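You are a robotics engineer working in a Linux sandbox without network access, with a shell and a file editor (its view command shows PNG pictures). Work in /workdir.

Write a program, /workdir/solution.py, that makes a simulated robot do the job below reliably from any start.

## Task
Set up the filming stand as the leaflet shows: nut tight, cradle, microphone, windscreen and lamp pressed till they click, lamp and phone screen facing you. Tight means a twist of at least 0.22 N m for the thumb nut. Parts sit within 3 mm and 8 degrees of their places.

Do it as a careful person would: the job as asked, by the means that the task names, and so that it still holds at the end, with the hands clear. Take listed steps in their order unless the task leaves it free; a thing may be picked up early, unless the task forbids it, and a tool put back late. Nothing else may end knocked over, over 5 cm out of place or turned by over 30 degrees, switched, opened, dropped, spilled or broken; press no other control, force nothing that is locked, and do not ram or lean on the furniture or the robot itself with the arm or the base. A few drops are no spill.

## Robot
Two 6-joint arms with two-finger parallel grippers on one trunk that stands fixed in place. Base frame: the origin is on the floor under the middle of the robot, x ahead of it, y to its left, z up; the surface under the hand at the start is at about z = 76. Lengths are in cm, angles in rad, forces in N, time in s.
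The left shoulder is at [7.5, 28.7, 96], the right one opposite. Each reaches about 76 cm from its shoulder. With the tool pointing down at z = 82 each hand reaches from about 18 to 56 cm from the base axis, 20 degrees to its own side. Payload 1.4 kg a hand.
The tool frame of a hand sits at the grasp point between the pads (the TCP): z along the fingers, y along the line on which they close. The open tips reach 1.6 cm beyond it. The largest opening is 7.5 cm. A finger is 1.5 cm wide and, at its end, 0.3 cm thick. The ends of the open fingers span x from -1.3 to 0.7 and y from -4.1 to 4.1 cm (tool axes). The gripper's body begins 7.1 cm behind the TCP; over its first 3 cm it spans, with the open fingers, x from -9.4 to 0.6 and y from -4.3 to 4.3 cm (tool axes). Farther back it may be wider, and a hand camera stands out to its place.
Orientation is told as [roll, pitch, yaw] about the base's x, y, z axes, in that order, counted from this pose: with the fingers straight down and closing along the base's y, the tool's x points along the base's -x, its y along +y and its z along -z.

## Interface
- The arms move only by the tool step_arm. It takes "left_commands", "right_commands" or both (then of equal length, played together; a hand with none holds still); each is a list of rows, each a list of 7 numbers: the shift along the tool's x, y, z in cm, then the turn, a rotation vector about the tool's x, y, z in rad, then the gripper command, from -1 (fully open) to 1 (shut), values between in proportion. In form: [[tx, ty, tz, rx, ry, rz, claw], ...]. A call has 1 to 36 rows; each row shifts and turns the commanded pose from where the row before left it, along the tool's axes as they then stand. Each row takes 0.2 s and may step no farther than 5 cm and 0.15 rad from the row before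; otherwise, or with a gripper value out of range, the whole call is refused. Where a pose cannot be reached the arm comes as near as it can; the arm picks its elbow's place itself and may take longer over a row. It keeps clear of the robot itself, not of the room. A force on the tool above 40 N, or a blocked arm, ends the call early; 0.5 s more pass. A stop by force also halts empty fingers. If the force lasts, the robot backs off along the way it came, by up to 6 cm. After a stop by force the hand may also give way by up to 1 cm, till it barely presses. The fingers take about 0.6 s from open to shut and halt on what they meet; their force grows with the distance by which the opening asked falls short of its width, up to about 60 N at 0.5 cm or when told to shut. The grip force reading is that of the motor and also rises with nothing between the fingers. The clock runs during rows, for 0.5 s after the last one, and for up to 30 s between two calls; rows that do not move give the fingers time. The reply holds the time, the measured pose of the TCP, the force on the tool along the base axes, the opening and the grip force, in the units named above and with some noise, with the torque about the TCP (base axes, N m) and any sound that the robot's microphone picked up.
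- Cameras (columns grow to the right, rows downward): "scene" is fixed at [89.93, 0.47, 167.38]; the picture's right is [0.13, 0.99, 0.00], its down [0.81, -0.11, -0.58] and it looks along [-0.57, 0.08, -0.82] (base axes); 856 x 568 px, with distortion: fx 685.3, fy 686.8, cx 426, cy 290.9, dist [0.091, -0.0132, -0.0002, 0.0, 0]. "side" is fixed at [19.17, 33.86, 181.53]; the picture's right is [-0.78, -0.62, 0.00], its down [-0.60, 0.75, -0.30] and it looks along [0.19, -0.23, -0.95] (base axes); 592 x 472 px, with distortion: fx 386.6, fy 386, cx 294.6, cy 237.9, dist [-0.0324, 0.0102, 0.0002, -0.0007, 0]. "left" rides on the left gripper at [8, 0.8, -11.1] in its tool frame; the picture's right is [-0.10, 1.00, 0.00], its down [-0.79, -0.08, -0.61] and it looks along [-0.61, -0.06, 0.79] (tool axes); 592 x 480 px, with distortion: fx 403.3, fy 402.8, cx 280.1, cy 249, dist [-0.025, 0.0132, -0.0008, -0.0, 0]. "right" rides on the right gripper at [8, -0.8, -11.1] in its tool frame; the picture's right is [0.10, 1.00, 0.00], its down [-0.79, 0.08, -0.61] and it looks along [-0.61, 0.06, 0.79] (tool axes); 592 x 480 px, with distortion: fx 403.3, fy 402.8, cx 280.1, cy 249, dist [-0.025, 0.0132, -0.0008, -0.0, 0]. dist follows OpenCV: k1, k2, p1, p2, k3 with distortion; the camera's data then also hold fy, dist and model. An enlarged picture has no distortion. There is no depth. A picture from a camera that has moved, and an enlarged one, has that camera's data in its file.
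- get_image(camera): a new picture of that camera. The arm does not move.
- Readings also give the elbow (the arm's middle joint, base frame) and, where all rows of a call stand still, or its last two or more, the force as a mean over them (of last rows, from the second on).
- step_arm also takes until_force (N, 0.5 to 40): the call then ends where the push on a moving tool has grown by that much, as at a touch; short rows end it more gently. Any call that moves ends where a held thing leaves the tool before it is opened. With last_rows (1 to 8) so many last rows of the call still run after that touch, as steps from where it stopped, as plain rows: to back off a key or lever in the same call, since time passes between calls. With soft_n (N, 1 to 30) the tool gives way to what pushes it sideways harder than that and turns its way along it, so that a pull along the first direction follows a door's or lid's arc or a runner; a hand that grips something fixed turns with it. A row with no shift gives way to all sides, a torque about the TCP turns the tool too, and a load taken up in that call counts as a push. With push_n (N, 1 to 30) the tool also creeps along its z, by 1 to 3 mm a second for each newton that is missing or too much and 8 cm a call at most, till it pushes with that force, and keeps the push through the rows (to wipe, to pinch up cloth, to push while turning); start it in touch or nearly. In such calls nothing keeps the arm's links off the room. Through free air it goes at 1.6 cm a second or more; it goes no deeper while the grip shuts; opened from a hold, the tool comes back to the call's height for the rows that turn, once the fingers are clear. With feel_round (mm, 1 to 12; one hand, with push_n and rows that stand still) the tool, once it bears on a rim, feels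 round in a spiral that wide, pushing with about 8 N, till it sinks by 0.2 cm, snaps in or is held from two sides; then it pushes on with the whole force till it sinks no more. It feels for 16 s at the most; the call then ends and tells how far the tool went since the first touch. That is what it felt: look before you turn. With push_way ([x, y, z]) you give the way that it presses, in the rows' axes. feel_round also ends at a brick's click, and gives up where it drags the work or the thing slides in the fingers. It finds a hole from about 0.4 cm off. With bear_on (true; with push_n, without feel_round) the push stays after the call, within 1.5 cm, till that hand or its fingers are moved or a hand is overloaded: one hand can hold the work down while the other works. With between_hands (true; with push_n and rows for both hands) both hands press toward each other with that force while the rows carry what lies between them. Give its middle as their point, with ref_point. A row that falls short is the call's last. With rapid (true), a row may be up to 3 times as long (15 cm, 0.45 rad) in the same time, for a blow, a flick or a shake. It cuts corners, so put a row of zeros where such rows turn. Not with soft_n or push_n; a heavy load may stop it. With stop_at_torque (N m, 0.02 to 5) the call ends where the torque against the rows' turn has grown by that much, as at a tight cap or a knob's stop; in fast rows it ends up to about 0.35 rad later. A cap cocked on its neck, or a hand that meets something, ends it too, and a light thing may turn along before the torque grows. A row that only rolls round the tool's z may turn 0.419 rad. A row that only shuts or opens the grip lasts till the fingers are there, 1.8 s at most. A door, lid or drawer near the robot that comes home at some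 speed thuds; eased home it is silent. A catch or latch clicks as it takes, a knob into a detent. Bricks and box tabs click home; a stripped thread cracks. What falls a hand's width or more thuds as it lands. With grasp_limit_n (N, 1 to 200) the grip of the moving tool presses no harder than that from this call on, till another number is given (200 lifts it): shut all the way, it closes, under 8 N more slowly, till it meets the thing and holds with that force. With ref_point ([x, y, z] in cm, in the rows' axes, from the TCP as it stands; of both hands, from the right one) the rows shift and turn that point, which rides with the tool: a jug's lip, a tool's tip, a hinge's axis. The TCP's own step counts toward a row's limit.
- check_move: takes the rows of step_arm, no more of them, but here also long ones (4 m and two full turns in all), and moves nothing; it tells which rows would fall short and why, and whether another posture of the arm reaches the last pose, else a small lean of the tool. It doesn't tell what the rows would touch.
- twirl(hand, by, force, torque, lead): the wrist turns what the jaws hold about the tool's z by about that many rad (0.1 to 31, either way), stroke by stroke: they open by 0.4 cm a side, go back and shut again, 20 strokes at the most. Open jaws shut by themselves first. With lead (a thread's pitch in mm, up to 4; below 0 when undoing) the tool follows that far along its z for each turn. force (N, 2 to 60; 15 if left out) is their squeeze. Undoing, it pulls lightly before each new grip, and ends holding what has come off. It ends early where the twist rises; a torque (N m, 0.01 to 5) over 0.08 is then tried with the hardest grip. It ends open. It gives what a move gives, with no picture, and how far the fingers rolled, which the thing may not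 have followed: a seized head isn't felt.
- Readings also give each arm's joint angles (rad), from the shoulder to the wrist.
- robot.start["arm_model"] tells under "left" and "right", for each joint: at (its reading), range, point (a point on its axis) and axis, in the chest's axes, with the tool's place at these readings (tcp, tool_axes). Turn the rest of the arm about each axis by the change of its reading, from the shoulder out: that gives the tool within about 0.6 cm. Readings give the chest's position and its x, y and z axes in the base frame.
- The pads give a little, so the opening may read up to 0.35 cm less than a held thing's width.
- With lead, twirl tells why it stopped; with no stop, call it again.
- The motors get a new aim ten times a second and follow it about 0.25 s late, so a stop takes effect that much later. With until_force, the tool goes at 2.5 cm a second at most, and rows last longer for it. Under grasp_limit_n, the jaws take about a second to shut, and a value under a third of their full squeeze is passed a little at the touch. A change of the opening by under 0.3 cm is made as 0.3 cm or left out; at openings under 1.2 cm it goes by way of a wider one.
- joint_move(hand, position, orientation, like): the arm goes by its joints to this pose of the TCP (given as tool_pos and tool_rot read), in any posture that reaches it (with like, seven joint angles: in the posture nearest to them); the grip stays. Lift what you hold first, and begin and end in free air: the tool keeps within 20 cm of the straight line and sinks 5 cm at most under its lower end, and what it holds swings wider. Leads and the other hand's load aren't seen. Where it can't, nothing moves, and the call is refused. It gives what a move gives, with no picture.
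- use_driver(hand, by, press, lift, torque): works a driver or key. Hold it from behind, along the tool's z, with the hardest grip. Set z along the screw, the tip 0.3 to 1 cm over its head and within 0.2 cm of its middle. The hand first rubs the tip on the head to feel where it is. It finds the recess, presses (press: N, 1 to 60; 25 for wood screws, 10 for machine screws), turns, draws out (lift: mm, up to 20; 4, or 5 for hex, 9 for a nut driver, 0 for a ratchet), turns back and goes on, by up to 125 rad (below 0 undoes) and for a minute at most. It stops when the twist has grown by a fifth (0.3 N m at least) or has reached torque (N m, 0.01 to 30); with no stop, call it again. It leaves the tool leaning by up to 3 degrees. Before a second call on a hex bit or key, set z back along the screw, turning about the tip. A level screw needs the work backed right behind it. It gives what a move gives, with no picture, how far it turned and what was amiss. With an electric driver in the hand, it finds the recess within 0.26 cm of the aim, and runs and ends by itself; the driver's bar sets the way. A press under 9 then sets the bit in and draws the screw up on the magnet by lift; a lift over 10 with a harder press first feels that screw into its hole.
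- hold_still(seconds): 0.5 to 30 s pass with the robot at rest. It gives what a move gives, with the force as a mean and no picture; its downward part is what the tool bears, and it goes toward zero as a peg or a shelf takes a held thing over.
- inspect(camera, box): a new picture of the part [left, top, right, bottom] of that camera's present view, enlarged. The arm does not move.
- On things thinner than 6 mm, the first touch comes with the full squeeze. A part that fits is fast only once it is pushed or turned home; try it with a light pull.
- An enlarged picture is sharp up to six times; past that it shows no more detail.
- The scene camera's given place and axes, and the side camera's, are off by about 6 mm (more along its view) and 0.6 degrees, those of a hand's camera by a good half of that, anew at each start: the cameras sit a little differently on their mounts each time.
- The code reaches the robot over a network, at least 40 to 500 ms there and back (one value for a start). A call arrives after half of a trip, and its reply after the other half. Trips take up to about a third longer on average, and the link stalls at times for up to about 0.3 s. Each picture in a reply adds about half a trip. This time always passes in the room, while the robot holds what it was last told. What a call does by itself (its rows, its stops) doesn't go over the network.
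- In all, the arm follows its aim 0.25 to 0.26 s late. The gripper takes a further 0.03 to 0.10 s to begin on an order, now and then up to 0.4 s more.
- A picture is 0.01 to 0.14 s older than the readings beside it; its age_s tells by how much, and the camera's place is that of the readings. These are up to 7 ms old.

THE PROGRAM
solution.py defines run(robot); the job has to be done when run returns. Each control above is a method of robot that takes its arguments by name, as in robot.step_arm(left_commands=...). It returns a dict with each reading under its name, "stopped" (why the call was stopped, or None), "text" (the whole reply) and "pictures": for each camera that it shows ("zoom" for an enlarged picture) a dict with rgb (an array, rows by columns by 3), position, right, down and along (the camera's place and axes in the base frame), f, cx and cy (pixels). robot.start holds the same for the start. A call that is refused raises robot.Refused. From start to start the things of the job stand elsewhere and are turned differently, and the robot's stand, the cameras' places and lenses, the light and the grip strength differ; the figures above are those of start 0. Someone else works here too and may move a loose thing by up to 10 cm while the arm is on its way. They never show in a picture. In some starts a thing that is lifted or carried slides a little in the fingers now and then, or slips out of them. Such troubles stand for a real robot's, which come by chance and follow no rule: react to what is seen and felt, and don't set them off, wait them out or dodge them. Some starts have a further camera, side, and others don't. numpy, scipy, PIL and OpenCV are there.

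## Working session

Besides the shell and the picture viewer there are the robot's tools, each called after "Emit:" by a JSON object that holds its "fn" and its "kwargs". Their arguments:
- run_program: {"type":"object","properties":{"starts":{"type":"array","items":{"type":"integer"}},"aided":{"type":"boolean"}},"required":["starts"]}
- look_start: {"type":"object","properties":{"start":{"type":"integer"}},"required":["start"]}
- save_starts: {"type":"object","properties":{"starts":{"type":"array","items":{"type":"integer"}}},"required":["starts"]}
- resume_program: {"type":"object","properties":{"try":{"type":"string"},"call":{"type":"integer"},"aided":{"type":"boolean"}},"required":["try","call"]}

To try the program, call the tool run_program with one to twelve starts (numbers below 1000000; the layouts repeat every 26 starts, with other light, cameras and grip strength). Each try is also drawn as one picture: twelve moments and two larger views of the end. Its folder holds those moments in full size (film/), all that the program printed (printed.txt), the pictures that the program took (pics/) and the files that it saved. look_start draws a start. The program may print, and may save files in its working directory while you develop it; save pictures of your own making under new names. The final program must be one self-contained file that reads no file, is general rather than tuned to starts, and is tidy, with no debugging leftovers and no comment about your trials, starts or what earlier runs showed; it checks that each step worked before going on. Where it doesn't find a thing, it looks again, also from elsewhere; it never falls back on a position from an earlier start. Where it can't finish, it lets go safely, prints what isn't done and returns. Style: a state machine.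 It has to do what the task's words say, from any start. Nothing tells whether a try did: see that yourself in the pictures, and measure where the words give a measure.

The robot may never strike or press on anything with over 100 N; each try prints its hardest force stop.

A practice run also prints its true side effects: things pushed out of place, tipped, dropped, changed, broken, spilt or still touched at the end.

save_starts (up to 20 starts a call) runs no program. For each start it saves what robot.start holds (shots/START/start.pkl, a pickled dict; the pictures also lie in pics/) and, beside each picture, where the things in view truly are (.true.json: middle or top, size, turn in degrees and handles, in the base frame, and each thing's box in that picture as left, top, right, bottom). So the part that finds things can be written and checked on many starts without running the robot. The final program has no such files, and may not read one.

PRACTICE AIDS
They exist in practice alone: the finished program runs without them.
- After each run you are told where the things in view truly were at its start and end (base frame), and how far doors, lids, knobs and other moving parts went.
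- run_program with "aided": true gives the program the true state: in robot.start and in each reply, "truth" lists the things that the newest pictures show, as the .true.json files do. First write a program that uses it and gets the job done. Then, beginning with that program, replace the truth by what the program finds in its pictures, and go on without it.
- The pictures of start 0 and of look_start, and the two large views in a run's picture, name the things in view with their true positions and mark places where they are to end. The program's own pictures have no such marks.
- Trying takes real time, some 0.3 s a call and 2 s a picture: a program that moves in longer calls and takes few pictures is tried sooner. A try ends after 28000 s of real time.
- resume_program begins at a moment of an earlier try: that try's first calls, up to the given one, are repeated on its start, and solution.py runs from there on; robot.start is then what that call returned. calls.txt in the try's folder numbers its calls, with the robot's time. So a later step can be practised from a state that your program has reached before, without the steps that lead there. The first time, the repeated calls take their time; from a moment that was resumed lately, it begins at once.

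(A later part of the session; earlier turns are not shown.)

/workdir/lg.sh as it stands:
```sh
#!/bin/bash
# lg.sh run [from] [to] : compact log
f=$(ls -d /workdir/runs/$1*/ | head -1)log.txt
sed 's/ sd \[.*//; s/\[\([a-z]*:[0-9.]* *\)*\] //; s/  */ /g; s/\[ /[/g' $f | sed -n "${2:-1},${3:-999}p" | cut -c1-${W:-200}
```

```bash
cd /workdir && cat src/arm.py src/world.py
```

```text
# ---------------------------------------------------------------- moving the arms

class Setback(Exception):
    """A step went wrong in a way that another try may mend."""


class Arm:
    """One arm. Its joints are springs with friction, so each aim is led by the lag that its joint will show."""
    STIFFNESS = np.array([8000, 8000, 8000, 1000, 1000, 1000])  # N cm / rad

    def __init__(self, robot, belief, side):
        start = robot.start
        self.robot, self.belief, self.side, self.sign = robot, belief, side, 1 if side == 'left' else -1
        self.chain = Chain(start['arm_model'][side], np.array(start['chest position']))
        self.aim = self.read_pose(start)
        mount = inv(self.aim) @ camera_pose(start['pictures'][side])
        self.base = Frame(belief, 'base').loosen(0.1, 0.05, pose(self.chain.points[0]))
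        self.flange = Flange(belief, self.base, self.chain, [0.7, 0.7, 0.7, 1.8, 1.8, 2.5])
        self.hand = Frame(belief, 'palm', self.flange, shape=palm_shape(mount), blur=0.3)
        self.camera = Frame(belief, side, self.hand, mount).loosen(0.25, 0.2)
        self.fingers = [Frame(belief, 'finger', self.hand, shape=finger_shape(s), blur=0.03) for s in (1, -1)]
        self.links = [Frame(belief, 'link', self.base, shape=shape, blur=0.5) for shape in link_shapes(self.chain)]
        self.bodies = [self.hand, *self.fingers, *self.links]
        self.lens = Lens(start['pictures'][side], self.camera)
        self.lag = np.radians([[0, 0.28], [0.12, 0.58], [-0.35, 0.55], [0.15, 0.45], [0.05, 0.33], [0, 0.38]])  # sag, friction
        self.lag_doubt = np.tile(np.diag(np.radians([0.3, 0.15]) ** 2), (6, 1, 1))
        self.claw, self.load, self.clicked = -1.0, np.zeros(6), False
        self.read(start)

    @property
    def q(self):
        return self.flange.reading

    def read_pose(self, reply):
        return pose(reply[self.side + '_tool_pos'], Rotation.from_euler('xyz', reply[self.side + '_tool_rot']).as_matrix() @ TOOL_DOWN)

    def read(self, reply):
        """Takes in a reply's readings; the farther the arm went, the less its last sighting counts."""
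        q = self.chain.inverse(self.read_pose(reply))
        moved = length(q - self.q)
        self.flange.reading, self.width = q, reply[self.side + '_grip_width']
        self.force, self.torque = np.array(reply[self.side + '_wrist_force']), np.array(reply[self.side + '_ft_torque'])
        keep = math.exp(-moved / 0.6 - 0.03 * (moved > 0.001))
        self.hand.value = between(np.eye(4), self.hand.value, keep)
        self.hand.fade(keep)
        self.hand.loosen(0.1 * math.sqrt(1 - keep ** 2), 0.3 * math.sqrt(1 - keep ** 2))
        self.lag_doubt += np.diag([0.004, 0.001]) ** 2 * moved + np.diag([0.0003, 0.0001]) ** 2
        for finger, s in zip(self.fingers, (1, -1)):
            finger.value = pose(Y * s * self.width / 2)
        for link, T in zip(self.links, self.chain.links(q + self.flange.value)[1:]):
            link.value = T
        self.belief.refresh()

    def joints_for(self, T):
        """The readings at which the hand truly has this pose."""
        return self.chain.inverse(inv(self.base.T) @ T @ inv(self.hand.value)) - self.flange.value

    def pose_at(self, q):
        return self.base.T @ self.chain.forward(q + self.flange.value) @ self.hand.value

    def placed(self, q, width):
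        """Palm, fingers and links for a stack of readings: each a shape, its poses and the margin that it needs."""
        hand, links = self.pose_at(q), self.base.T @ self.chain.links(q + self.flange.value)
        fingers = [(f.shape, hand @ pose(np.multiply.outer(s * width / 2, Y)), 0.0) for f, s in zip(self.fingers, (1, -1))]
        return [(self.hand.shape, hand, 0.5), *fingers, *[(link.shape, links[:, k + 1], 0.8) for k, link in enumerate(self.links)]]

    def obstacles(self, q, width):
        return [(shape, poses[0], margin + 0.5) for shape, poses, margin in self.placed(q[None], width)]

    @staticmethod
    def sweep(change):
        """About how far the hand's parts move for a change of the joints."""
        return length(change * [50, 50, 45, 25, 22, 13])

    def send(self, aims, **options):
        """Plays these commanded poses."""
        for first in range(0, len(aims), 36):
            chunk = aims[first:first + 36]
            steps = inv(np.array([self.aim, *chunk[:-1]])) @ chunk
            rows = np.c_[steps[:, :3, 3], rotvec(steps[:, :3, :3]), np.full(len(steps), self.claw)]
            reply = self.robot.step_arm(**{self.side + '_commands': rows.tolist()}, **options)
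            self.read(reply)
            self.aim = chunk[-1]
            self.clicked |= any(sound in str(reply.get('heard')) for sound in ('snap', 'click'))
            if reply['stopped'] or 'out of reach' in reply['text']:
                self.anchor(reply)
                raise Setback(reply['stopped'] or f'the {self.side} hand fell short')

    def anchor(self, reply):
        """After a call that was cut short, makes the place where the arm stands its commanded pose."""
        self.aim, self.load = self.read_pose(reply), np.zeros(6)
        if not reply['stopped']:
            with contextlib.suppress(self.robot.Refused):
                self.read(self.robot.joint_move(hand=self.side, position=reply[self.side + '_tool_pos'],
                                                orientation=reply[self.side + '_tool_rot'], like=reply[self.side + '_joint angles']))

    def follow(self, path, load=None):
        """Follows a path of readings; load is how far the joints are to be wound up against a contact."""
        sag, friction = self.lag.T
        before, anchor, last = self.q, self.q, self.chain.inverse(self.aim)
        lead, commands = np.clip(last - self.q - sag - self.load, -friction - 0.004, friction + 0.004), []
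        for target, wound in zip(path, np.broadcast_to(0 if load is None else load, np.shape(path))):
            way = np.sign(target - anchor) * (np.abs(target - anchor) > 0.0006)
            least = np.where(np.abs(target - before) < 0.006, np.maximum(friction, way * lead), friction)
            lead, anchor = np.where(way, way * least, lead), np.where(way, target, anchor)
            command = target + sag + lead + wound
            command = np.clip(command, self.chain.limits[:, 0] + 0.01, self.chain.limits[:, 1] - 0.01)
            A, B = self.chain.forward(np.array([last, command]))
            pieces = 1 + int(max(length(A[:3, 3] - B[:3, 3]) / 4.5, angle_between(A, B) / 7.8))
            commands.extend(np.linspace(last, command, pieces + 1)[1:])
            last = command
        unloaded, self.load = load is None and not self.load.any(), wound
        self.send(self.chain.forward(np.array(commands + [last])))
        if unloaded:
            for j in np.flatnonzero((np.abs(anchor - before) > 0.008) & (lead * (anchor - before) > 0)):
                row = np.array([1, np.sign(lead[j])])
                gain = self.lag_doubt[j] @ row / (row @ self.lag_doubt[j] @ row + 0.002 ** 2)
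                self.lag[j] += gain * np.clip(last[j] - self.q[j] - row @ self.lag[j], -0.02, 0.02)
                self.lag_doubt[j] -= np.outer(gain, row @ self.lag_doubt[j])
            self.lag[:, 1] = np.clip(self.lag[:, 1], 0.002, 0.025)

    def travel(self, vias):
        """Goes through these joint angles, easing in and out at each."""
        path = [self.q]
        for via in vias:
            rows = 3 + int(max(self.sweep(via - path[-1]) / 3.2, np.abs(via - path[-1]).max() / 0.085))
            path.extend(path[-1] + np.outer(1 - np.cos(np.linspace(0, math.pi, rows + 1)[1:]), via - path[-1]) / 2)
        self.follow(np.array(path[1:]))

    def winding(self, force, point, torque=(0, 0, 0)):
        """How far the joints have to be wound up to put this force on a point, and this torque (N cm)."""
        return self.flange.twists().T @ np.r_[force, np.cross(point, force) + torque] / self.STIFFNESS

    def line(self, T, pace=1.0):
        """The readings on a straight way of the hand, with at most this many cm to a row."""
        rows = 1 + int(max(length(T[:3, 3] - self.hand.position), angle_between(T, self.hand.T) / 4) / pace)
        return self.joints_for(between(self.hand.T, T, np.arange(1, rows + 1) / rows))

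    def settle(self, T, point=None, within=(0.08, 0.08, 0.2), degrees=1.2, tries=4):
        """Nudges the hand to a pose, till a point that rides with it (by default the TCP) is this near its place.

        A joint never stops just where it should, so each nudge uses only those joints that are worth that scatter."""
        local = np.zeros(3) if point is None else apply(inv(self.hand.T), point)
        scale = 1 / np.r_[np.broadcast_to(within, 3), np.radians([degrees] * 3)]
        for left in range(tries, -1, -1):
            here = apply(self.hand.T, local)
            error = scale * np.r_[apply(T, local) - here, rotvec(T[:3, :3] @ self.hand.T[:3, :3].T)]
            if length(error) < 1 or not left:
                return length(error) < 1
            if length(error / scale * [1, 1, 1, 10, 10, 10]) > 0.6:
                self.follow(self.line(T, 0.7))
                continue
            effects = scale[:, None] * (adjoint(pose(-here)) @ self.flange.twists())
            choices = []
            for joints in itertools.product((0, 1), repeat=6):
                A = effects * joints
                step = np.linalg.solve(A.T @ A + 2000 * np.eye(6), A.T @ error)
                choices.append((length(error - A @ step) ** 2 + 2000 * step @ step + (A * A).sum() * 0.002 ** 2, step))
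            self.follow([self.q + min(choices[1:], key=lambda choice: choice[0])[1]])

    def grip(self, width, force=None):
        self.claw = float(np.clip(1 - 2 * width / OPEN, -1, 1))
        self.send(np.array([self.aim] * (3 if force else 2)), **({'grasp_limit_n': force} if force else {}))


# ---------------------------------------------------------------- the scene

TABLE, BOARD = 76.0, 0.9  # height of the top, and thickness of the board on it
SHAPES = dict(foot=foot_shape, remote=remote_shape, bar=bar_shape, nut=nut_shape, cradle=cradle_shape,
              microphone=microphone_shape, windscreen=windscreen_shape, phone=phone_shape, lamp=lamp_shape)
HOLDERS = dict(foot=pose([5, 0, 0]), bar=pose([-12, 1, 1]), phone=pose([7.5, -32, 0]) @ turn(Z, 90), lamp=pose([7, 30, 1.2]))
LOOSE = dict(  # the turns that tell a resting part's poses apart, and points of it that show a tone
    windscreen=(1, [(RED, lathe([(1.1, 0.8), (1.1, 2.0), (0.7, 3.2)], 6).reshape(-1, 3))]),
    nut=(1, [(RED, at_height(circle(1.2, 12), 1.2))]),
    remote=(16, [(RED, at_height(circle(0.3, 4) + [0, 0.71], 1.2)), (LIGHT, at_height(inset(EGG, 0.4), 1.1))]),
    cradle=(24, [(DARK, np.mgrid[0:1, -3.4:3.5:1.7, 0.5:2.8:1.1].reshape(3, -1).T)]),
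    microphone=(24, [(DARK, lathe([(0.5, z) for z in (0.4, 1.1, 1.8, 2.5, 3.7)], 4).reshape(-1, 3))]))
TWINS = dict(cradle=pose(3.16 * Z) @ turn(X, 180), microphone=pose(4.02 * Z) @ turn(X, 180), remote=turn(Z, 180))
Trial = namedtuple('Trial', 'merit fit values covariance')


def room_shape():
    """The table and the leaflet, in the board's frame."""
    leaflet = np.array([at_height(rectangle(depth, 46) + [x, 0], z) for x, depth, z in ((30, 19.5, -0.9), (33, 1.0, 28))])
    return Shape(4.0).solid(box((-17, 60), (-100, 100), (-5, -BOARD))).solid(leaflet)


class World:
    """The arms, the cameras and the things, as far as they have been seen."""

    def __init__(self, robot):
        self.robot, self.belief = robot, Belief()
        self.arms = {side: Arm(robot, self.belief, side) for side in HANDS}
        self.lenses = {side: arm.lens for side, arm in self.arms.items()}
        self.fixed = [name for name in ('scene', 'side') if name in robot.start['pictures']]
        for name in self.fixed:
            picture = robot.start['pictures'][name]
            camera = Frame(self.belief, name, None, camera_pose(picture))
            self.lenses[name] = Lens(picture, camera.loosen([0.6, 0.6, 1.2], 0.6, camera.T))
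        self.board = Frame(self.belief, 'board', None, pose([45, 5, TABLE + BOARD]), board_shape())
        self.room = Frame(self.belief, 'room', self.board, shape=room_shape())
        self.things = {name: Frame(self.belief, name, self.board, HOLDERS.get(name, pose()), make())
                       for name, make in SHAPES.items()}
        self.missing = {self.things[name] for name in LOOSE}
        self.votes = dict.fromkeys(self.things.values(), 0.0)  # by how much each part's pose is ahead of its twin

    def known(self):
        return [self.board] + [thing for thing in self.things.values() if thing not in self.missing]

    def holder(self, thing):
        return next((arm for arm in self.arms.values() if thing.parent is arm.hand), None)

    def other(self, arm):
        return self.arms[HANDS[arm.sign > 0]]

    def obstacles(self, without=()):
        return [(thing.shape, thing.T, 0.0) for thing in self.known() + [self.room] if thing not in without]

    def solids(self):
        return self.known() + [self.room] + [body for arm in self.arms.values() for body in arm.bodies]

    def take(self, name, point=None, radius=0.0):
        """A new view, enlarged round a point if one is given."""
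        lens = self.lenses[name]
        if point is not None:
            middle, depth = lens.project(point)
            half = lens.size * max(1 / 12, radius * lens.f / max(depth, 1) / lens.size[1])
            if half[1] < 0.42 * lens.size[1]:
                middle = np.clip(middle, half, lens.size - half)
                reply = self.robot.inspect(camera=name, box=[int(v) for v in np.r_[middle - half, middle + half]])
                return View(reply['pictures']['zoom'], lens.camera)
        return View(self.robot.get_image(camera=name)['pictures'][name], lens.camera)

    def fit(self, views, bodies, count=3):
        return Fit(self.belief, views, bodies, self.solids()).solve(count)

    def learn(self, views, bodies, least=0.3):
        """Fits things to the views, and keeps the result if the views bear it out."""
        fit = self.fit(views, bodies)
        fit.keep() if fit.quality > least else fit.drop()
        return fit

    def look(self, cameras, point=None, radius=0.0, without=None):
        """New views, each tied to the things that it shows, but for one that may have moved."""
        views = []
        for name in cameras:
            own = name in self.arms and point is not None and length(self.arms[name].hand.position - point) < 18
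            views.append(self.take(name, None if own else point, radius))
            fingers = self.arms[name].fingers if own else []
            self.learn(views[-1:], [thing for thing in self.known() if without not in thing.line()] + fingers)
        return views

    def watchers(self, thing, point, first):
        """The cameras that add the most to a first one's view of a thing round a point, the best first."""
        cloud = apply(thing.T, thing.shape.cloud)
        cloud = cloud[np.argsort(length(cloud - point))[:max(20, (length(cloud - point) < 4).sum())]]
        others, merits = [body for body in self.solids() if body is not thing], {}
        for name, lens in self.lenses.items():
            shown, ray = lens.shows(cloud, others).mean(), point - lens.camera.position
            if name != first and shown > 0.2:
                across = length(np.cross(unit(ray), unit(point - self.lenses[first].camera.position)))
                merits[name] = shown * (0.3 + across) * min(lens.f / length(ray), 8)
        return sorted(merits, key=merits.get, reverse=True)

    def shown(self, thing, views):
        """The largest share of a thing that one of the views should show."""
        others = [body for body in self.solids() if body is not thing]
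        return max(view.shows(apply(thing.T, thing.shape.cloud), others).mean() for view in views)

    def trials(self, thing, views, doubts, about, twin):
        """Fits a thing with ever wider doubts (cm, degrees) till the views bear it out; leaves the belief as it was."""
        belief, home, covariance, tried = self.belief, self.belief.values(), self.belief.covariance, []
        for shift, degrees in doubts:
            belief.covariance, thing.value = covariance.copy(), thing.value @ twin
            belief.refresh()
            fit = self.fit(views, [thing.loosen(shift, degrees, about)])
            tried.append(Trial(fit.quality - 0.04 * len(tried), fit, belief.values(), belief.covariance))
            belief.set(home)
            if fit.quality > 0.62:
                break
        belief.covariance = covariance
        return max(tried, key=lambda trial: trial.merit)

    def measure(self, thing, views, doubts, about=None):
        """Fits a thing anew; gives how well the views bear it out, and whether it turned out to lie end for end."""
        about = pose(apply(thing.T, thing.shape.middle)) if about is None else about
        best, turned = self.trials(thing, views, doubts, about, np.eye(4)), False
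        if thing.name in TWINS and self.votes[thing] < 150:
            twin = self.trials(thing, views, doubts, about, TWINS[thing.name])
            votes = self.votes[thing] + best.fit.support(thing) - twin.fit.support(thing)
            turned = votes < 0 and twin.fit.quality > 0.3
            best, self.votes[thing] = (twin, -votes) if turned else (best, max(votes, 0))
        if best.fit.quality > 0.3:
            self.belief.covariance = best.covariance
            self.belief.set(best.values)
            best.fit.keep()
        return best.fit.quality, turned

    def find_board(self, views):
        """Searches the table within the arms' reach for the board with the things in its holders."""
        doubts, tried = self.belief.covariance.copy(), []
        for x, y in itertools.product((35, 45, 55), (-9, 0, 9, 18)):
            self.board.put(None, pose([x, y, TABLE + BOARD])).loosen([4, 4, 0.3], [0.1, 0.1, 2])
            fit = self.fit(views[:1], self.known(), 1)
            tried.append((fit.quality, self.board.T))
            fit.drop()
        self.belief.covariance = doubts
        self.board.put(None, max(tried, key=lambda t: t[0])[1]).loosen([1.5, 1.5, 0.3], [0.1, 0.1, 1])
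        if self.learn(views[:1], self.known()).quality < 0.3:
            return False
        for view in views[1:]:
            self.learn([view], self.known())
        for name in HOLDERS:
            self.things[name].loosen([0.06, 0.06, 0.02], [0.3, 0.3, 0.4])
        return True

    def shader(self, view):
        """A function that tells how far points (in the board's frame) show a tone against the bare board."""
        cells = np.mgrid[-16:16.1:2, -42:42.1:2, 0:1].reshape(3, -1).T
        bare = view.shows(apply(self.board.T, cells), self.solids())
        if bare.sum() < 12:
            return None
        colours = np.log(view.colours(view.project(apply(self.board.T, cells[bare]))[0][None])[0] + 14)
        backdrop = np.median(colours[cKDTree(cells[bare]).query(cells, min(45, bare.sum()))[1]], 1).reshape(17, 43, 3)
        free, log = np.ones(view.size[::-1], np.uint8), np.log(view.rgb + 14)
        for body in self.solids():
            for corners in body.shape.corners[body is self.board or body is self.room:]:
                uv, depth = view.project(apply(body.T, corners))
                if depth.min() > 1:
                    cv2.fillConvexPoly(free, cv2.convexHull(np.clip(uv, -9000, 9000).astype(np.int32)), 0)

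        def shade(points, tone):
            uv = view.project(apply(self.board.T, points))[0].round().astype(int)
            inside = ((uv >= 0) & (uv < view.size)).all(-1)
            u, v = np.moveaxis(uv * inside[..., None], -1, 0)
            i, j = np.moveaxis(np.clip((points[..., :2] + [17, 43]) // 2, 0, [16, 42]).astype(int), -1, 0)
            r, g, b = np.moveaxis(log[v, u] - backdrop[i, j], -1, 0)
            level = {RED: (r - g - 0.15) / 0.25, DARK: (-g - 0.15) / 0.45 - np.maximum(r - g - 0.2, 0) / 0.2,
                     LIGHT: np.minimum((b - 0.04) / 0.14, (b - r + 0.04) / 0.06)}[tone]
            return np.where(inside & (free[v, u] > 0), np.clip(level, 0, 1), np.nan)
        return shade

    def spots(self, thing, views):
        """The likeliest poses of a loose part, by its tones in the views."""
        rest, (turns, marks) = RESTS[thing.name], LOOSE[thing.name]
        shaders = [shade for shade in map(self.shader, views) if shade]

        def mean(points, tone):
            found = np.array([shade(points, tone) for shade in shaders]).reshape(-1, *points.shape[:-1])
            return np.nansum(found, (0, -1)) / (np.isfinite(found).sum((0, -1)) + 0.4 * points.shape[-2])

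        grid = pose(np.mgrid[-18:18.1:0.6, -44:44.1:0.6, 0:1].reshape(3, -1).T)
        taken = np.vstack([apply(inv(self.board.T) @ other.T, other.shape.cloud) for other in self.known()])
        taken = cKDTree(taken[(taken[:, 2] > 0.3) & (taken[:, 2] < 3.5), :2])
        grid, tone = grid[taken.query(grid[:, :2, 3])[0] > 1.6], marks[0][0]
        blobs = mean(apply(grid, at_height(circle(0.4, 4), 1.1)), tone) - 0.6 * mean(apply(grid, at_height(circle(3.5, 8), 0.3)), tone)
        poses = (grid[np.argsort(-blobs)[:500], None] @ turn(Z, np.arange(turns) * 360 / turns) @ rest).reshape(-1, 4, 4)
        body = apply(rest, thing.shape.cloud)[:, :2]
        rim = body[np.argmax(body @ circle(1, 16).T, 0)] + circle(1.3, 16)
        scores = np.mean([mean(apply(poses, points), t) for t, points in marks], 0)
        scores -= 0.6 * mean(apply(poses @ inv(rest), at_height(rim, 0.3)), marks[-1][0])
        scores *= taken.query(apply(poses, marks[-1][1])[..., :2])[0].min(1) > 0.3
        middles, chosen = apply(poses, thing.shape.cloud.mean(0)), []
        while len(chosen) < 6 and scores.max() > (0.55 * chosen[0][0] if chosen else 0.15):
            best = scores.argmax()
            chosen.append((scores[best], self.board.T @ poses[best]))
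            scores[(length(middles - middles[best]) < 2.5) & (angle_between(poses, poses[best]) < 100)] = 0
        return chosen

    def rest(self, thing, T, shift=0.5, degrees=8.0):
        """Takes a thing to lie on the board about there."""
        self.missing.discard(thing)
        about = pose(apply(T, thing.shape.cloud.mean(0)))
        thing.put(self.board, T).loosen([shift, shift, 0.02], [0.3, 0.3, degrees], about)

    def search(self, thing, views):
        """Looks for a loose part all over the board; gives how well it was found, and where."""
        self.missing.add(thing)
        results = [(0.0, thing.T)]
        for score, T in self.spots(thing, views):
            self.rest(thing, T)
            fit = self.fit(views, [thing], 1)
            results.append((fit.share(thing) * min(1.0, 0.4 + score), thing.T))
        self.missing.add(thing)
        return max(results, key=lambda result: result[0])

    def find(self, things, views):
        """Finds these parts, the plainest first, so that none is taken for another."""
        self.missing.update(things)
        self.votes.update(dict.fromkeys(things, 0.0))
        found = {thing: self.search(thing, views) for thing in things}
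        for thing in sorted(things, key=lambda thing: -found[thing][0]):
            score, T = found[thing]
            if any(length(T[:3, 3] - other.position) < 4 for other in things if other not in self.missing):
                score, T = self.search(thing, views)
            if score > 0.25:
                self.rest(thing, T, 0.3, 4.0)
        return found
```

```bash
cd /workdir && cat src/plan.py dev.py
```

```text
# ---------------------------------------------------------------- planning

Hold = namedtuple('Hold', 'arm grasp')
Move = namedtuple('Move', 'hold goal aloft onward')  # who holds the part, where it is to go, and the move after that
LIFT, PLAY = 3.0, 1.4  # how high a part is raised from its place; how much wider than the part the fingers open
NEVER = 1000.0


def backed(T, by):
    return T @ pose(-np.multiply.outer(by, Z))


def raised(T, by):
    return pose(np.multiply.outer(by, Z)) @ T


def clearance(bodies, obstacles, most):
    """The least gap, beyond their margins, between moving bodies and obstacles (each a shape, poses and a margin)."""
    gaps = np.full(len(bodies[0][1]), float(most))
    for other, place, spare in obstacles:
        back = inv(place)
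        for shape, poses, margin in bodies:
            gaps = np.minimum(gaps, other.gap(shape, back @ poses, most + margin + spare) - margin - spare)
    return gaps


def tight_cost(gap, least, ample):
    return NEVER if gap < least else 2 * max(1 - gap / ample, 0) ** 2


def reach_costs(holds, poses, rise):
    """How near its limits the arm comes with each hold (rows) at each pose of the part (columns)."""
    costs = np.zeros((len(holds), len(poses)), np.float32)
    for k, (arm, grasp) in enumerate(holds):
        tool = poses @ grasp.T
        q = arm.joints_for(np.array([tool, backed(tool, grasp.depth), raised(tool, rise)]))
        margin = (arm.chain.margin(q) + [[0], [0.04], [0.02]]).min(0)
        costs[k] = np.where((margin > 0.07 - 0.1 * grasp.slack) & (np.ptp(q, axis=0).max(-1) < 0.9), 0.25 / np.maximum(margin, 0.07), NEVER)
    return costs


def contact_cost(world, hold, thing, T, rise, play=PLAY):
    """How tight it is to hold a part at a pose, to raise it from there, and to come and go with open fingers."""
    (arm, grasp), obstacles = hold, world.obstacles([thing])
    poses = np.concatenate([backed(T @ grasp.T, grasp.depth * np.array([0, 0.5, 1])), raised(T @ grasp.T, rise * np.array([0.5, 1]))])
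    palm, *bodies = arm.placed(arm.joints_for(poses), np.minimum(grasp.width + play * np.array([1, 1, 1, 0, 0]), OPEN))
    return (tight_cost(clearance(bodies[:2], obstacles, 0.4).min(), 0.1 - grasp.slack, 0.4)
            + tight_cost(clearance([palm] + bodies[2:], obstacles, 1.2).min(), 0.05 - grasp.slack, 1.2))


def handover_cost(world, thing, giver, taker, T):
    """How tight it is for one hand to take a part from the other at a pose."""
    gaps = []
    for (arm, grasp), (other, grip) in ((giver, taker), (taker, giver)):
        poses = backed(T @ grasp.T, grasp.depth * np.array([0, 0.5, 1]))
        bodies = arm.placed(arm.joints_for(poses), min(grasp.width + PLAY, OPEN))
        gaps.append(clearance(bodies, other.obstacles(other.joints_for(T @ grip.T), grip.width), 2.0).min())
        if gaps[-1] < 0.3:
            return NEVER
        gaps.append(clearance(bodies + [(thing.shape, np.array([T] * 3), 0.0)], world.obstacles([thing]), 4.0).min() - 2)
        gaps.append(clearance(bodies[3:], [(thing.shape, T, 0.0)], 2.0).min())
    return tight_cost(min(gaps), 0.3, 2.0)


def crowding(holds):
    """For each pair of holds on a part in the air, how much the hands are in each other's way."""
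    balls = np.array([[0, 0, 0.8, 1.0], [-1.5, 0, -2.5, 2.4], [-4, 0, -8, 6.0], [8, 0, -12, 2.2], [-4.4, 0, -17, 5]])
    middles = apply(np.array([hold.grasp.T for hold in holds]), balls[:, :3])
    gaps = np.min([length(middles[:, None, a] - middles[None, :, b]) - balls[a, 3] - balls[b, 3]
                   for a, b in itertools.product(range(len(balls)), repeat=2)], 0)
    sides = np.array([hold.arm.sign for hold in holds])
    return np.where((gaps > 0.8) & (sides[:, None] != sides), 2 + 2 / np.maximum(gaps, 0.8), NEVER)


def usable_grasps(thing, arm):
    """The grasps of a part with which the hand itself keeps off it, each with the way that the fingers go in."""
    usable, part, depths = [], [(thing.shape, np.eye(4), 0.0)], np.arange(2.5, 8.1, 0.5)
    for grasp in GRASPS[thing.name]():
        poses = backed(grasp.T, np.array([0, 2.0]))
        fingers = [(f.shape, poses @ pose(Y * s * (grasp.width / 2 + 0.6)), 0.0) for f, s in zip(arm.fingers, (1, -1))]
        if clearance(fingers + [(arm.hand.shape, poses, 0.5)], part, 0.5).min() > 0.15:
            poses = backed(grasp.T, depths)
            gaps = clearance([(arm.fingers[0].shape, poses @ pose(Y * y), 0.0) for y in (0, -0.3)], part, 1.5)
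            usable.append(grasp._replace(depth=depths[np.argmax((gaps > 1.2) | (depths > 7.9))]))
    return usable


def resting_places(world, thing):
    """Free places on the board at which a part can be set down."""
    if thing.name not in RESTS:
        return np.zeros((0, 4, 4))
    spots = world.board.T @ pose(np.mgrid[-11:9.1:4, -34:34.1:4, 0:1].reshape(3, -1).T)
    taken = np.vstack([apply(other.T, other.shape.cloud) for other in world.known() if other is not thing])
    free = cKDTree(taken[taken[:, 2] > world.board.position[2] + 0.5, :2]).query(spots[:, :2, 3])[0]
    on_foot = (np.abs(apply(inv(world.things['foot'].T), spots[:, :3, 3])[:, :2]) < [6, 10]).all(1)
    spots = spots[(free > thing.shape.half.max() + 2) & ~on_foot]
    spots = spots[np.argsort(np.abs(spots[:, 1, 3]))[:20]]
    return (spots[:, None] @ turn(Z, np.arange(0, 360, 30 if LOOSE[thing.name][0] > 1 else 360)) @ RESTS[thing.name]).reshape(-1, 4, 4)


def meeting_places(thing):
    """Poses in the air before the robot at which a part can change hands."""
    middles = np.random.default_rng(0).uniform([30, -10, 92], [46, 10, 108], (600, 3))
    return pose(middles, Rotation.random(600, random_state=0).as_matrix()) @ pose(-thing.shape.middle)


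class Route:
    """The cheapest chain of holds from where a part is to one of its seats.

    Reach is tabled for all holds at once; clearance is costly, so it is added only along the chain that is ahead."""

    def __init__(self, world, step, grasps, seats, shunned):
        self.world, self.thing, self.seats, self.rise = world, world.things[step.part], seats, step.entry + 1.5
        self.holds = [Hold(arm, grasp) for arm in world.arms.values() for grasp in grasps]
        self.holder = world.holder(self.thing)
        if self.holder:
            held = inv(self.thing.value)
            like = min(grasps, key=lambda g: length(g.T[:3, 3] - held[:3, 3]) + angle_between(g.T, held) / 20)
            self.holds.append(Hold(self.holder, like._replace(T=held, slack=0.4)))
            self.first = np.r_[np.full(len(self.holds) - 1, NEVER), 0]
        else:
            self.first = reach_costs(self.holds, self.thing.T[None], LIFT)[:, 0]
        self.own = np.array([grasp.cost + 1.5 * sum(arm is other and angle_between(grasp.T, T) < 20 for other, T in shunned)
                             for arm, grasp in self.holds])
        self.last = reach_costs(self.holds, seats, self.rise)
        for k, (arm, grasp) in enumerate(self.holds):
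            if step.fasten == 'press':
                self.last[k] += 0.1 * length((seats @ grasp.T @ [-4.4, 0, -24, 1] - seats[:, :, 3])[:, :2])
        self.passing, self.checked, self.chosen = None, set(), {}

    def table_passages(self):
        rests, meetings = resting_places(self.world, self.thing), meeting_places(self.thing)
        self.stations, self.crowding = np.concatenate([rests, meetings]), crowding(self.holds)
        self.aloft = np.arange(len(self.stations)) >= len(rests)
        self.through = np.c_[reach_costs(self.holds, rests, LIFT), reach_costs(self.holds, meetings, 0.0)]
        on_board, in_air = ([(part + row).min(1, initial=NEVER) for row in part] for part in np.hsplit(self.through, [len(rests)]))
        self.passing = 4 + np.minimum(on_board, in_air + self.crowding)

    def check(self, table, index, cost):
        """Adds a test's result to a table's entry, once; tells whether it was there already."""
        if (id(table), index) in self.checked:
            return True
        self.checked.add((id(table), index))
        table[index] += cost()
        return False

    def passage(self, i, j):
        """Chooses where the part passes from one hold to the next; gives what that costs beyond the table's figure."""
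        costs = lambda: self.through[i] + self.through[j] + self.aloft * self.crowding[i, j]
        best = NEVER
        for m in np.argsort(costs())[:8]:
            if costs()[m] < best - 0.5:
                extra = handover_cost(self.world, self.thing, self.holds[i], self.holds[j], self.stations[m]) if self.aloft[m] else 0
                for k in () if self.aloft[m] else (i, j):
                    self.check(self.through, (k, m), lambda: contact_cost(self.world, self.holds[k], self.thing, self.stations[m], LIFT))
                if costs()[m] + extra < best:
                    best, self.chosen[i, j] = costs()[m] + extra, m
        return max(4 + best - self.passing[i, j], 0)

    def cheapest(self):
        """The cheapest chain by the tables as they stand, and its cost."""
        value = end = self.own + self.last.min(1)
        choices = []
        for _ in range(0 if self.passing is None else 2):
            onward = self.own[:, None] + self.passing + value
            choices.insert(0, np.where(end <= onward.min(1), -1, onward.argmin(1)))
            value = np.minimum(end, onward.min(1))
        chain = [int(np.argmin(self.first + value))]
        for choice in choices:
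            if choice[chain[-1]] < 0:
                break
            chain.append(int(choice[chain[-1]]))
        return chain, (self.first + value).min()

    def solve(self):
        world, thing, holds = self.world, self.thing, self.holds
        while True:
            chain, cost = self.cheapest()
            a, z, pairs = chain[0], chain[-1], list(zip(chain, chain[1:]))
            seat = int(self.last[z].argmin())
            if self.passing is None and cost > 11:
                self.table_passages()
            elif cost >= NEVER:
                raise Setback(f'no hold takes the {thing.name} to its place')
            elif (self.check(self.first, a, lambda: 0 if self.holder else contact_cost(world, holds[a], thing, thing.T, LIFT))
                  and self.check(self.last, (z, seat), lambda: contact_cost(world, holds[z], thing, self.seats[seat], self.rise, 0.8))
                  and all(self.check(self.passing, pair, lambda: self.passage(*pair)) for pair in pairs)):
                move = Move(holds[z], self.seats[seat], False, None)
                for i, j in pairs[::-1]:
                    move = Move(holds[i], self.stations[self.chosen[i, j]], self.aloft[self.chosen[i, j]], move)
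                return move


def widest_stroke(world, nut):
    """The hold and the headings, clockwise, over which a hand can turn the nut the farthest."""
    headings, strokes = np.arange(210, -211, -5), []
    for arm, lean in itertools.product(world.arms.values(), (0, 12, 24, 34, 44, 54)):
        grasp = Grasp(low_pinch([0, 0, 0.4], 0, lean, 0.7), 3.46, 0.0, 5.0)
        tools = pose(nut.position) @ turn(Z, headings) @ grasp.T
        q = arm.joints_for(np.array([tools, raised(tools, -1.0), backed(tools, grasp.depth)]))
        good = (arm.chain.margin(q).min(0) > 0.12) & np.r_[False, np.abs(np.diff(q[0], axis=0)).max(1) < 0.3]
        if good.any():
            good[good] = clearance(arm.placed(q[0, good], grasp.width + PLAY), world.obstacles([nut]), 0.3) > 0.1
        strokes += [(Hold(arm, grasp), headings[a:b]) for a, b in np.flatnonzero(np.diff(np.r_[0, good, 0])).reshape(-1, 2)]
    if not strokes:
        raise Setback('no hand can turn it')
    return max(strokes, key=lambda stroke: len(stroke[1]))


def free_way(world, arm, goal):
    """Joint angles to pass through on a free way to a goal, with what the hand holds."""
    held = [thing for thing in world.known() if thing.parent is arm.hand]
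    other = world.other(arm)
    obstacles = world.obstacles(held) + other.obstacles(other.q, other.width)

    def gaps(q):
        bodies = arm.placed(q, arm.width)
        load = [(thing.shape, bodies[0][1] @ thing.value, 0.0) for thing in held]
        return np.minimum(clearance(bodies + load, obstacles, 2.3), clearance(load, bodies[3:5], 2.3) if load else 2.3)

    def free(a, b):
        q = np.linspace(a, b, 3 + int(arm.sweep(b - a) / 2.5))
        needed = np.minimum((allowed + 0.15 * arm.sweep(q[:, None] - ends)).min(1), 2.0)
        return all((gaps(q[k::3]) >= needed[k::3]).all() for k in (1, 0, 2))

    ends = np.array([arm.q, goal])
    allowed = gaps(ends) - 0.25
    if free(*ends):
        return [goal]
    rng, trees = np.random.default_rng(0), ([[ends[0]]], [[ends[1]]])
    for k in range(500):
        grown, opposite = trees[k % 2], trees[1 - k % 2]
        branch = grown[rng.integers(len(grown))]
        toward = branch[-1] + rng.uniform(0, 0.4) * rng.integers(2) * (opposite[0][0] - branch[-1])
        via = arm.joints_for(pose(rng.normal([-4, 0, 6], [6, 6, 5]) * rng.uniform(0.3, 1.3)) @ arm.pose_at(toward))
        via = np.clip(via + rng.normal(0, 0.002 * min(k, 150), 6), *(arm.chain.limits + [0.12, -0.12]).T)
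        if arm.chain.margin(via) < 0.05 or not free(branch[-1], via):
            continue
        grown.append(branch + [via])
        for rest in sorted(opposite, key=lambda b: arm.sweep(b[-1] - via))[:2]:
            if free(via, rest[-1]):
                path = (grown[-1] + rest[::-1])[::1 if k % 2 == 0 else -1]
                for i in range(len(path) - 2, 0, -1):
                    if free(path[i - 1], path[i + 1]):
                        del path[i]
                return path[1:]
    raise Setback(f'the {arm.side} arm has no free way')


# ================================================================ development only
import os, pickle, time, traceback, sys, glob
np.set_printoptions(precision=2, suppress=True, linewidth=200)
CFG = dict(stop_at=None, resume=None, state=None, overlays=True)
_t0 = time.time(); _log = None
def out(*a):
    global _log
    if _log is None: _log = open('log.txt', 'w')
    print(*a, file=_log, flush=True)
class Spy:
    def __init__(s, robot): s.r = robot; s.start = robot.start; s.Refused = robot.Refused; s.n = 0; s.last = robot.start; s.hist = []
    def __getattr__(s, k):
        f = getattr(s.r, k)
        def call(**kw):
            r = f(**kw); s.n += 1
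            if 'clock' in r: s.last = r
            if k in ('inspect', 'get_image'):
                p = dict(next(iter(r['pictures'].values()))); p['rgb'] = cv2.imencode('.png', p['rgb'])[1]; os.makedirs('raw', exist_ok=True); pickle.dump(p, open(f'raw/{s.n}.pkl', 'wb'))
            for l in r['text'].split('\n') if k not in ('inspect', 'get_image') else ():
                if l.strip() and l.split(':')[0] not in s.start and 'joints allow' not in l and 'mean force' not in l or l.startswith('stopped'): out('   >>', s.n, l[:400])
            return r
        return call
def overlay(view, bodies, others, flip):
    im = (255 * (np.clip(view.rgb, 0, 255) / 255) ** 0.7).astype(np.uint8)[:, :, ::-1].copy()
    for b in bodies:
        o = Outline(view, b, others, 5.0)
        if len(o) < 2: continue
        o.place().candidates(4); g, t = o.misfit(1.8)
        for p, tt in zip(o.uv, t):
            u, v = np.round(p).astype(int); im[v:v + 2, u:u + 2] = (0, 255, 0) if tt > .35 else (255, 0, 255)
    return cv2.rotate(im, cv2.ROTATE_180) if flip else im
def rel(A, B):
    E = inv(A) @ B; return f"{(E[:3,3]*10).round(1)}mm {np.degrees(rotvec(E[:3,:3])).round(1)}"
def hl(T):
    z = T[:3, 2]; return f"{T[:3,3].round(1)} h{np.degrees(np.arctan2(z[1],z[0])):.0f} l{np.degrees(np.arccos(np.clip(-z[2],-1,1))):.0f}"
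def snapshot(job):
    W = job.world; F = W.belief.frames
    return dict(values=W.belief.values(), parents=[F.index(f.parent) if f.parent else None for f in F], cov=W.belief.covariance,
                missing=[t.name for t in W.missing], votes={t.name: v for t, v in W.votes.items()}, todo=[s.part for s in job.todo],
                arms={h: {k: v for k, v in vars(a).items() if isinstance(v, (np.ndarray, float, int))} | dict(q=a.q) for h, a in W.arms.items()},
                extra={k: v for k, v in vars(job).items() if isinstance(v, (np.ndarray, float, int, bool, str))})
def restore(job, S):
    W = job.world; F = W.belief.frames
    for f, p in zip(F, S['parents']): f.parent = None if p is None else F[p]
    for h, a in W.arms.items():
        d = dict(S['arms'][h]); a.flange.reading = d.pop('q'); vars(a).update(d)
    W.belief.set(S['values']); W.belief.covariance = S['cov']; W.missing = {W.things[n] for n in S['missing']}
    W.votes.update({W.things[n]: v for n, v in S.get('votes', {}).items()})
    by = {s.part: s for s in STEPS}; job.todo = [by[n] for n in S['todo']]; vars(job).update(S['extra'])
def patch(cls, name, after):
    f = getattr(cls, name)
    def g(self, *a, **k):
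        r = f(self, *a, **k); after(self, r, *a, **k); return r
    setattr(cls, name, g)
def _learn(W, fit, views, bodies, *a, **k):
    views[0].q = fit.quality
def _measure(W, q, thing, views, *a, **k):
    n = W.robot.n; J = W.job
    s = f"  {n} see {thing.name} {q[0]:.2f}{' TURNED' if q[1] else ''}{' v%.0f' % W.votes[thing] if thing.name in TWINS else ''} [" + ' '.join(f"{v.camera.name}:{getattr(v,'q',0):.2f}" for v in views) + ']'
    h = W.holder(thing)
    if h: s += f" inhand {rel(J.last_held,thing.value) if getattr(J,'last_held',None) is not None else ''}"; J.last_held = thing.value
    else: J.last_held = None
    if J.todo and thing is J.thing:
        base = W.things[J.step.on]; S = J.seats(J.step); S = S[np.argmin(angle_between(S, thing.T))]
        if length(thing.position - S[:3, 3]) < 9 and (h or thing.parent is not W.board):
            s += f" toseat {rel(S,thing.T)} sd {(W.belief.spread(thing,base,thing.position)*10).round(2)}"
        elif not h and J.move: s += f" togrip {rel(thing.T@J.move.hold.grasp.T,J.move.hold.arm.hand.T)}"
    out(s)
    if CFG['overlays']: dump(W, views, n)
def dump(W, views, n):
    os.makedirs('ov', exist_ok=True)
    for v in views:
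        fingers = W.arms[v.camera.name].fingers if v.camera.name in HANDS else []
        cv2.imwrite(f'ov/{n:04d}_{v.camera.name}.jpg', overlay(v, W.known() + fingers, W.solids(), v.camera.name in HANDS), [1, 88])
def _settle(arm, ok, T, point=None, **k):
    local = np.zeros(3) if point is None else apply(inv(arm._from), point)
    out(f"  {arm.robot.n} settle {bool(ok)} in {arm.robot.n-arm._n0} err {((apply(arm.hand.T,local)-apply(T,local))*10).round(1)} {angle_between(T,arm.hand.T):.1f}deg margin {arm.chain.margin(arm.q):.2f}")
_s = Arm.settle
def _settle0(arm, *a, **k):
    arm._n0, arm._from = arm.robot.n, arm.hand.T; return _s(arm, *a, **k)
Arm.settle = _settle0
patch(World, 'learn', _learn); patch(World, 'measure', _measure); patch(Arm, 'settle', _settle)
patch(Arm, 'grip', lambda a, r, w, f=None: out(f"  {a.robot.n} grip {a.side} {w:.1f} {f} -> {a.width} {a.robot.last[a.side+'_grasp_force']}") if f else None)
def _found(W, found, things, views):
    out('  find', np.array([getattr(v, 'q', 0) for v in views]), *[f"{t.name[:3]} {s:.2f} {T[:2,3].round(1)}" for t, (s, T) in found.items()]); dump(W, views, W.robot.n)
patch(World, 'find', _found)
def _route(R, m):
    s, T = '  route', R.thing.T
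    while m:
        s += f" {m.hold.arm.side[0].upper()}{m.hold.grasp.width:.1f}{m.hold.grasp.T[:3,3].round(1)} {hl(T@m.hold.grasp.T)} > {hl(m.goal@m.hold.grasp.T)}{' ^' if m.aloft else ' _' if m.onward else ''}"; T = m.goal; m = m.onward
    out(s, f'cost {R.cheapest()[1]:.1f}')
patch(Route, 'solve', _route)
_sight = Job.sight
def _sight0(job, arm, *a, **k):
    os.makedirs('sights', exist_ok=True); n = job.world.robot.n; S = snapshot(job); r = _sight(job, arm, *a, **k)
    pickle.dump((S, n, arm.side, a, k), open(f'sights/{job.world.robot.n}.pkl', 'wb')); return r
Job.sight = _sight0
def _follow(arm, r, path, load=None):
    J = arm.robot.job
    if load is not None and J.todo:
        out(f"    {arm.robot.n} push rows {len(path)} F {arm.force} M {arm.torque} w {arm.width} off {(J.offset()*10).round(1)}")
patch(Arm, 'follow', _follow)
class Halt(BaseException): pass
def traced(name):
    f = getattr(Job, name)
    def g(job):
        spy = job.world.robot; part = job.todo[0].part if job.todo else '-'
        out(f"== {spy.n} {part} {name} clock {spy.last['clock']:.0f} real {time.time()-_t0:.0f} cpu {time.process_time():.0f}")
        os.makedirs('ck', exist_ok=True); pickle.dump(snapshot(job), open(f'ck/{spy.n}.pkl', 'wb'))
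        if CFG['stop_at'] == (part, name): raise Halt
        try: return f(job)
        except Setback as e: out('  !! SETBACK', e); raise
    setattr(Job, name, g)
def run(robot):
    for name in 'survey plan search pick set_down hand_over seat press tighten release check recover finish give_up clear_way mend'.split():
        if hasattr(Job, name): traced(name)
    spy = Spy(robot)
    try:
        if CFG['resume']:
            folder, n = CFG['resume']; spy.start = pickle.load(open(f'{folder}/start.pkl', 'rb')); spy.n = n
        pickle.dump(spy.start, open('start.pkl', 'wb'))
        job = Job(spy); job.world.job = spy.job = job
        if CFG['resume']:
            restore(job, pickle.load(open(f'{folder}/ck/{n}.pkl', 'rb')))
            if 'clock' not in spy.last: spy.last = dict(clock=0)
            if CFG['state'] not in (None, 'plan') and CFG.get('replan', True): job.plan()
        if 'experiment' in globals(): experiment(job, spy)
        else: job.run(getattr(job, CFG['state'] or ('plan' if CFG['resume'] else 'survey')))
    except Halt: out('halted')
    except Exception: out(traceback.format_exc())
    out(f"== {spy.n} end clock {spy.last['clock']:.0f} real {time.time()-_t0:.0f} cpu {time.process_time():.0f}")
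```

Emit:
{"fn": "resume_program", "kwargs": {"try": "024_start1", "call": 408}}

```text
start 1: the program ran to its end; ended at 952 s after 143 calls; force stops 0; side effects: none; picture: runs/025_start1/film.png
truly, at the start (base frame, cm): shutter remote middle [38.5, -27.2, 77.5], turned -168.0 degrees; cross bar middle [30.0, 4.0, 78.4], turned -90.0 degrees; pink phone middle [49.5, -27.0, 84.2], turned 0.0 degrees; thumb nut middle [44.1, -19.3, 77.6], turned 135.0 degrees; phone cradle middle [30.4, -26.4, 77.7], turned -86.0 degrees; microphone middle [45.0, 27.9, 77.9], turned 15.0 degrees; foam windscreen middle [31.0, 31.3, 78.9], turned -55.0 degrees; small ring lamp middle [49.0, 35.0, 87.6], turned -90.0 degrees; filming stand work board middle [42.0, 5.0, 78.0], turned -90.0 degrees; filming stand foot middle [47.0, 5.0, 82.6], turned -90.0 degrees
truly, at the end (base frame, cm): shutter remote middle [44.2, 4.9, 78.9], turned -91.0 degrees; cross bar middle [49.8, 3.0, 83.4], turned -92.0 degrees; pink phone middle [49.5, -27.0, 84.2], turned 0.0 degrees; thumb nut middle [49.8, 5.0, 84.6], turned -170.0 degrees; phone cradle middle [49.5, -8.5, 85.1], turned 87.0 degrees; microphone middle [50.1, 15.5, 86.6], turned -163.0 degrees; foam windscreen middle [50.1, 15.5, 90.0], turned -141.0 degrees; small ring lamp middle [49.0, 35.0, 87.6], turned -90.0 degrees
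windscreen: it does not show where it was
windscreen: it did not stay in its place
windscreen: it did not stay in its place
windscreen: it did not stay in its place
windscreen: it did not stay in its place
windscreen: it did not stay in its place
windscreen: it did not stay in its place
windscreen: it did not stay in its place
Not done: windscreen, phone, lamp
```

```bash
cd /workdir && ./lg.sh 025 1 70
```

```text
== 408 windscreen recover clock 756 real 123 cpu 1
== 410 windscreen plan clock 759 real 124 cpu 1
 route L3.4[-0. -0.3 2.4] [30.8 31.1 78.9] h92 l13 > [49.7 15.7 89.3] h-17 l11 cost 1.3
== 410 windscreen pick clock 759 real 125 cpu 1
 414 see windscreen 0.00 togrip [-4.3 0.1 -85.5]mm [-0.1 0. -0.4]
 417 see windscreen 0.00 togrip [-4.2 0.1 -85.6]mm [-0.1 -0. -0.4]
 !! SETBACK it does not show where it was
== 417 windscreen recover clock 762 real 132 cpu 3
== 417 windscreen plan clock 762 real 132 cpu 3
== 417 windscreen search clock 762 real 132 cpu 3
 find [0.64 0.6 0.73 0.64] win 0.74 [31.7 23.5]
== 422 windscreen plan clock 772 real 140 cpu 5
 route L3.4[-0.2 -0.3 2.4] [31.5 23.2 78.9] h63 l12 > [49.7 15.7 89.3] h-17 l11 cost 1.3
== 422 windscreen pick clock 772 real 140 cpu 5
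 426 see windscreen 0.87 togrip [-7.3 0.2 -84. ]mm [0.2 1.1 -0.3]
 427 settle True in 1 err [-0.4 -0.2 0.9] 0.2deg margin 0.77
 428 see windscreen 0.83 togrip [0.6 -0.5 -39.4]mm [0. 0.2 0.3]
 430 settle True in 2 err [-0.8 -1. -1.1] 0.3deg margin 0.70
 431 see windscreen 0.83 togrip [1. -0.1 0.5]mm [0.2 -0. 0.5]
 431 settle True in 0 err [-0.4 -0.8 -0.7] 0.5deg margin 0.70
 432 grip left 0.0 12 -> 2.35 8.0
 435 see windscreen 0.35 inhand 
== 435 windscreen plan clock 792 real 159 cpu 7
 route L3.4[-0.5 -0.3 2.3] [31.4 23.1 81.8] h64 l12 > [49.7 16.1 89.2] h-18 l12 cost 0.8
== 435 windscreen seat clock 792 real 159 cpu 7
 438 see windscreen 0.32 inhand [-0.2 -1.4 0.6]mm [-0.3 -0.6 -1.1] toseat [2.1 -2.1 58.1]mm [-0.2 -0.7 -0.6]
 441 see windscreen 0.39 inhand [-0.1 0. 0.7]mm [-0.1 -2.3 0.7] toseat [1.8 -2.1 58.9]mm [-0.2 -2.9 -0.1]
 444 settle False in 3 err [-1.4 0.4 -0.9] 0.5deg margin 0.36
 447 see windscreen 0.86 inhand [-3.7 3. -0.5]mm [2.4 5.3 0.2] toseat [-3.7 1.1 27.6]mm [2. 5.5 -0.4]
 449 settle True in 2 err [0. -0.4 0.3] 0.4deg margin 0.34
 450 push rows 6 F [1.4 -1.5 0.6] M [0. 0.04 -0.02] w 3.19 off [-0.9 0.8 17.1]
 451 push rows 20 F [1.6 -1.5 0.9] M [0.05 0.04 -0.01] w 3.19 off [1. -0.8 11.3]
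 452 push rows 2 F [3.5 -1.6 1.3] M [-0.01 0. -0.03] w 3.19 off [-1.9 0.2 8.6]
 454 see windscreen 0.82 inhand [-0. 0. 0.1]mm [0.2 -0.1 -0.2] toseat [-0.4 -0.4 9. ]mm [0.1 0.3 -0.2]
== 454 windscreen press clock 818 real 204 cpu 12
 >> 455 heard: snap
 455 push rows 3 F [-0.4 0.7 8.6] M [-0.11 0.05 0.03] w 3.19 off [0. -0.2 3. ]
 456 push rows 6 F [-0.2 0. 4.2] M [-0.07 0.02 0.04] w 3.19 off [-0.3 0.3 3.7]
== 456 windscreen release clock 822 real 212 cpu 12
 460 see windscreen 0.80 toseat [-0.2 0.2 4.5]mm [0.4 0.1 -0.2]
 !! SETBACK it did not stay in its place
== 460 windscreen recover clock 826 real 216 cpu 13
== 460 windscreen plan clock 826 real 216 cpu 13
 route L3.4[-0.4 -0.3 2.3] [49.8 16.1 89.8] h-63 l23 > [49.5 15.7 89.3] h-17 l23 cost 1.4
== 460 windscreen pick clock 826 real 217 cpu 13
 464 see windscreen 0.80 toseat [-0. 0. 4.7]mm [0.4 0.2 -0.9]
 466 settle True in 2 err [-0.9 -0.3 -0. ] 0.1deg margin 0.53
 467 see windscreen 0.78 toseat [0.1 0.1 4.6]mm [0.4 -0. -0.9]
 468 settle True in 1 err [-0.2 0.6 -0.4] 0.1deg margin 0.65
 469 see windscreen 0.89 toseat [0.3 0.1 4.6]mm [0.4 -0.1 -0.8]
 469 settle True in 0 err [-0.2 1.1 -0.4] 0.2deg margin 0.65
 470 grip left 0.0 12 -> 3.28 14.1
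== 470 windscreen press clock 839 real 228 cpu 14
 471 push rows 6 F [1.7 0.1 7.5] M [-0.06 0.14 -0.01] w 3.28 off [0.3 0.2 4.1]
== 471 windscreen release clock 841 real 232 cpu 14
 475 see windscreen 0.82 toseat [-0.1 0.1 4.6]mm [0.2 0. 0.1]
 !! SETBACK it did not stay in its place
== 475 windscreen recover clock 845 real 237 cpu 15
== 475 windscreen plan clock 845 real 237 cpu 15
 route L3.4[0.3 -0.4 2.3] [49.6 15.3 89.8] h30 l24 > [49.5 15.7 89.3] h-16 l23 cost 1.5
== 475 windscreen pick clock 845 real 237 cpu 15
 479 see windscreen 0.85 toseat [0.1 -0.1 4.7]mm [0.1 0.2 0.1]
 481 settle True in 2 err [0.6 -0.3 0.7] 0.2deg margin 0.49
 482 see windscreen 0.82 toseat [0.1 -0. 4.7]mm [0.2 0.2 0.1]
 483 settle True in 1 err [1. 1.1 0.7] 0.4deg margin 0.61
 484 see windscreen 0.87 toseat [-0. 0.1 4.7]mm [0.4 -0.1 0.4]
 484 settle True in 0 err [0.7 0.2 1. ] 0.5deg margin 0.61
 485 grip left 0.0 12 -> 3.28 14.5
== 485 windscreen press clock 861 real 251 cpu 16
 486 push rows 6 F [1.6 -1.1 6. ] M [0.09 0.24 0.03] w 3.28 off [-0.2 0.1 4.2]
```

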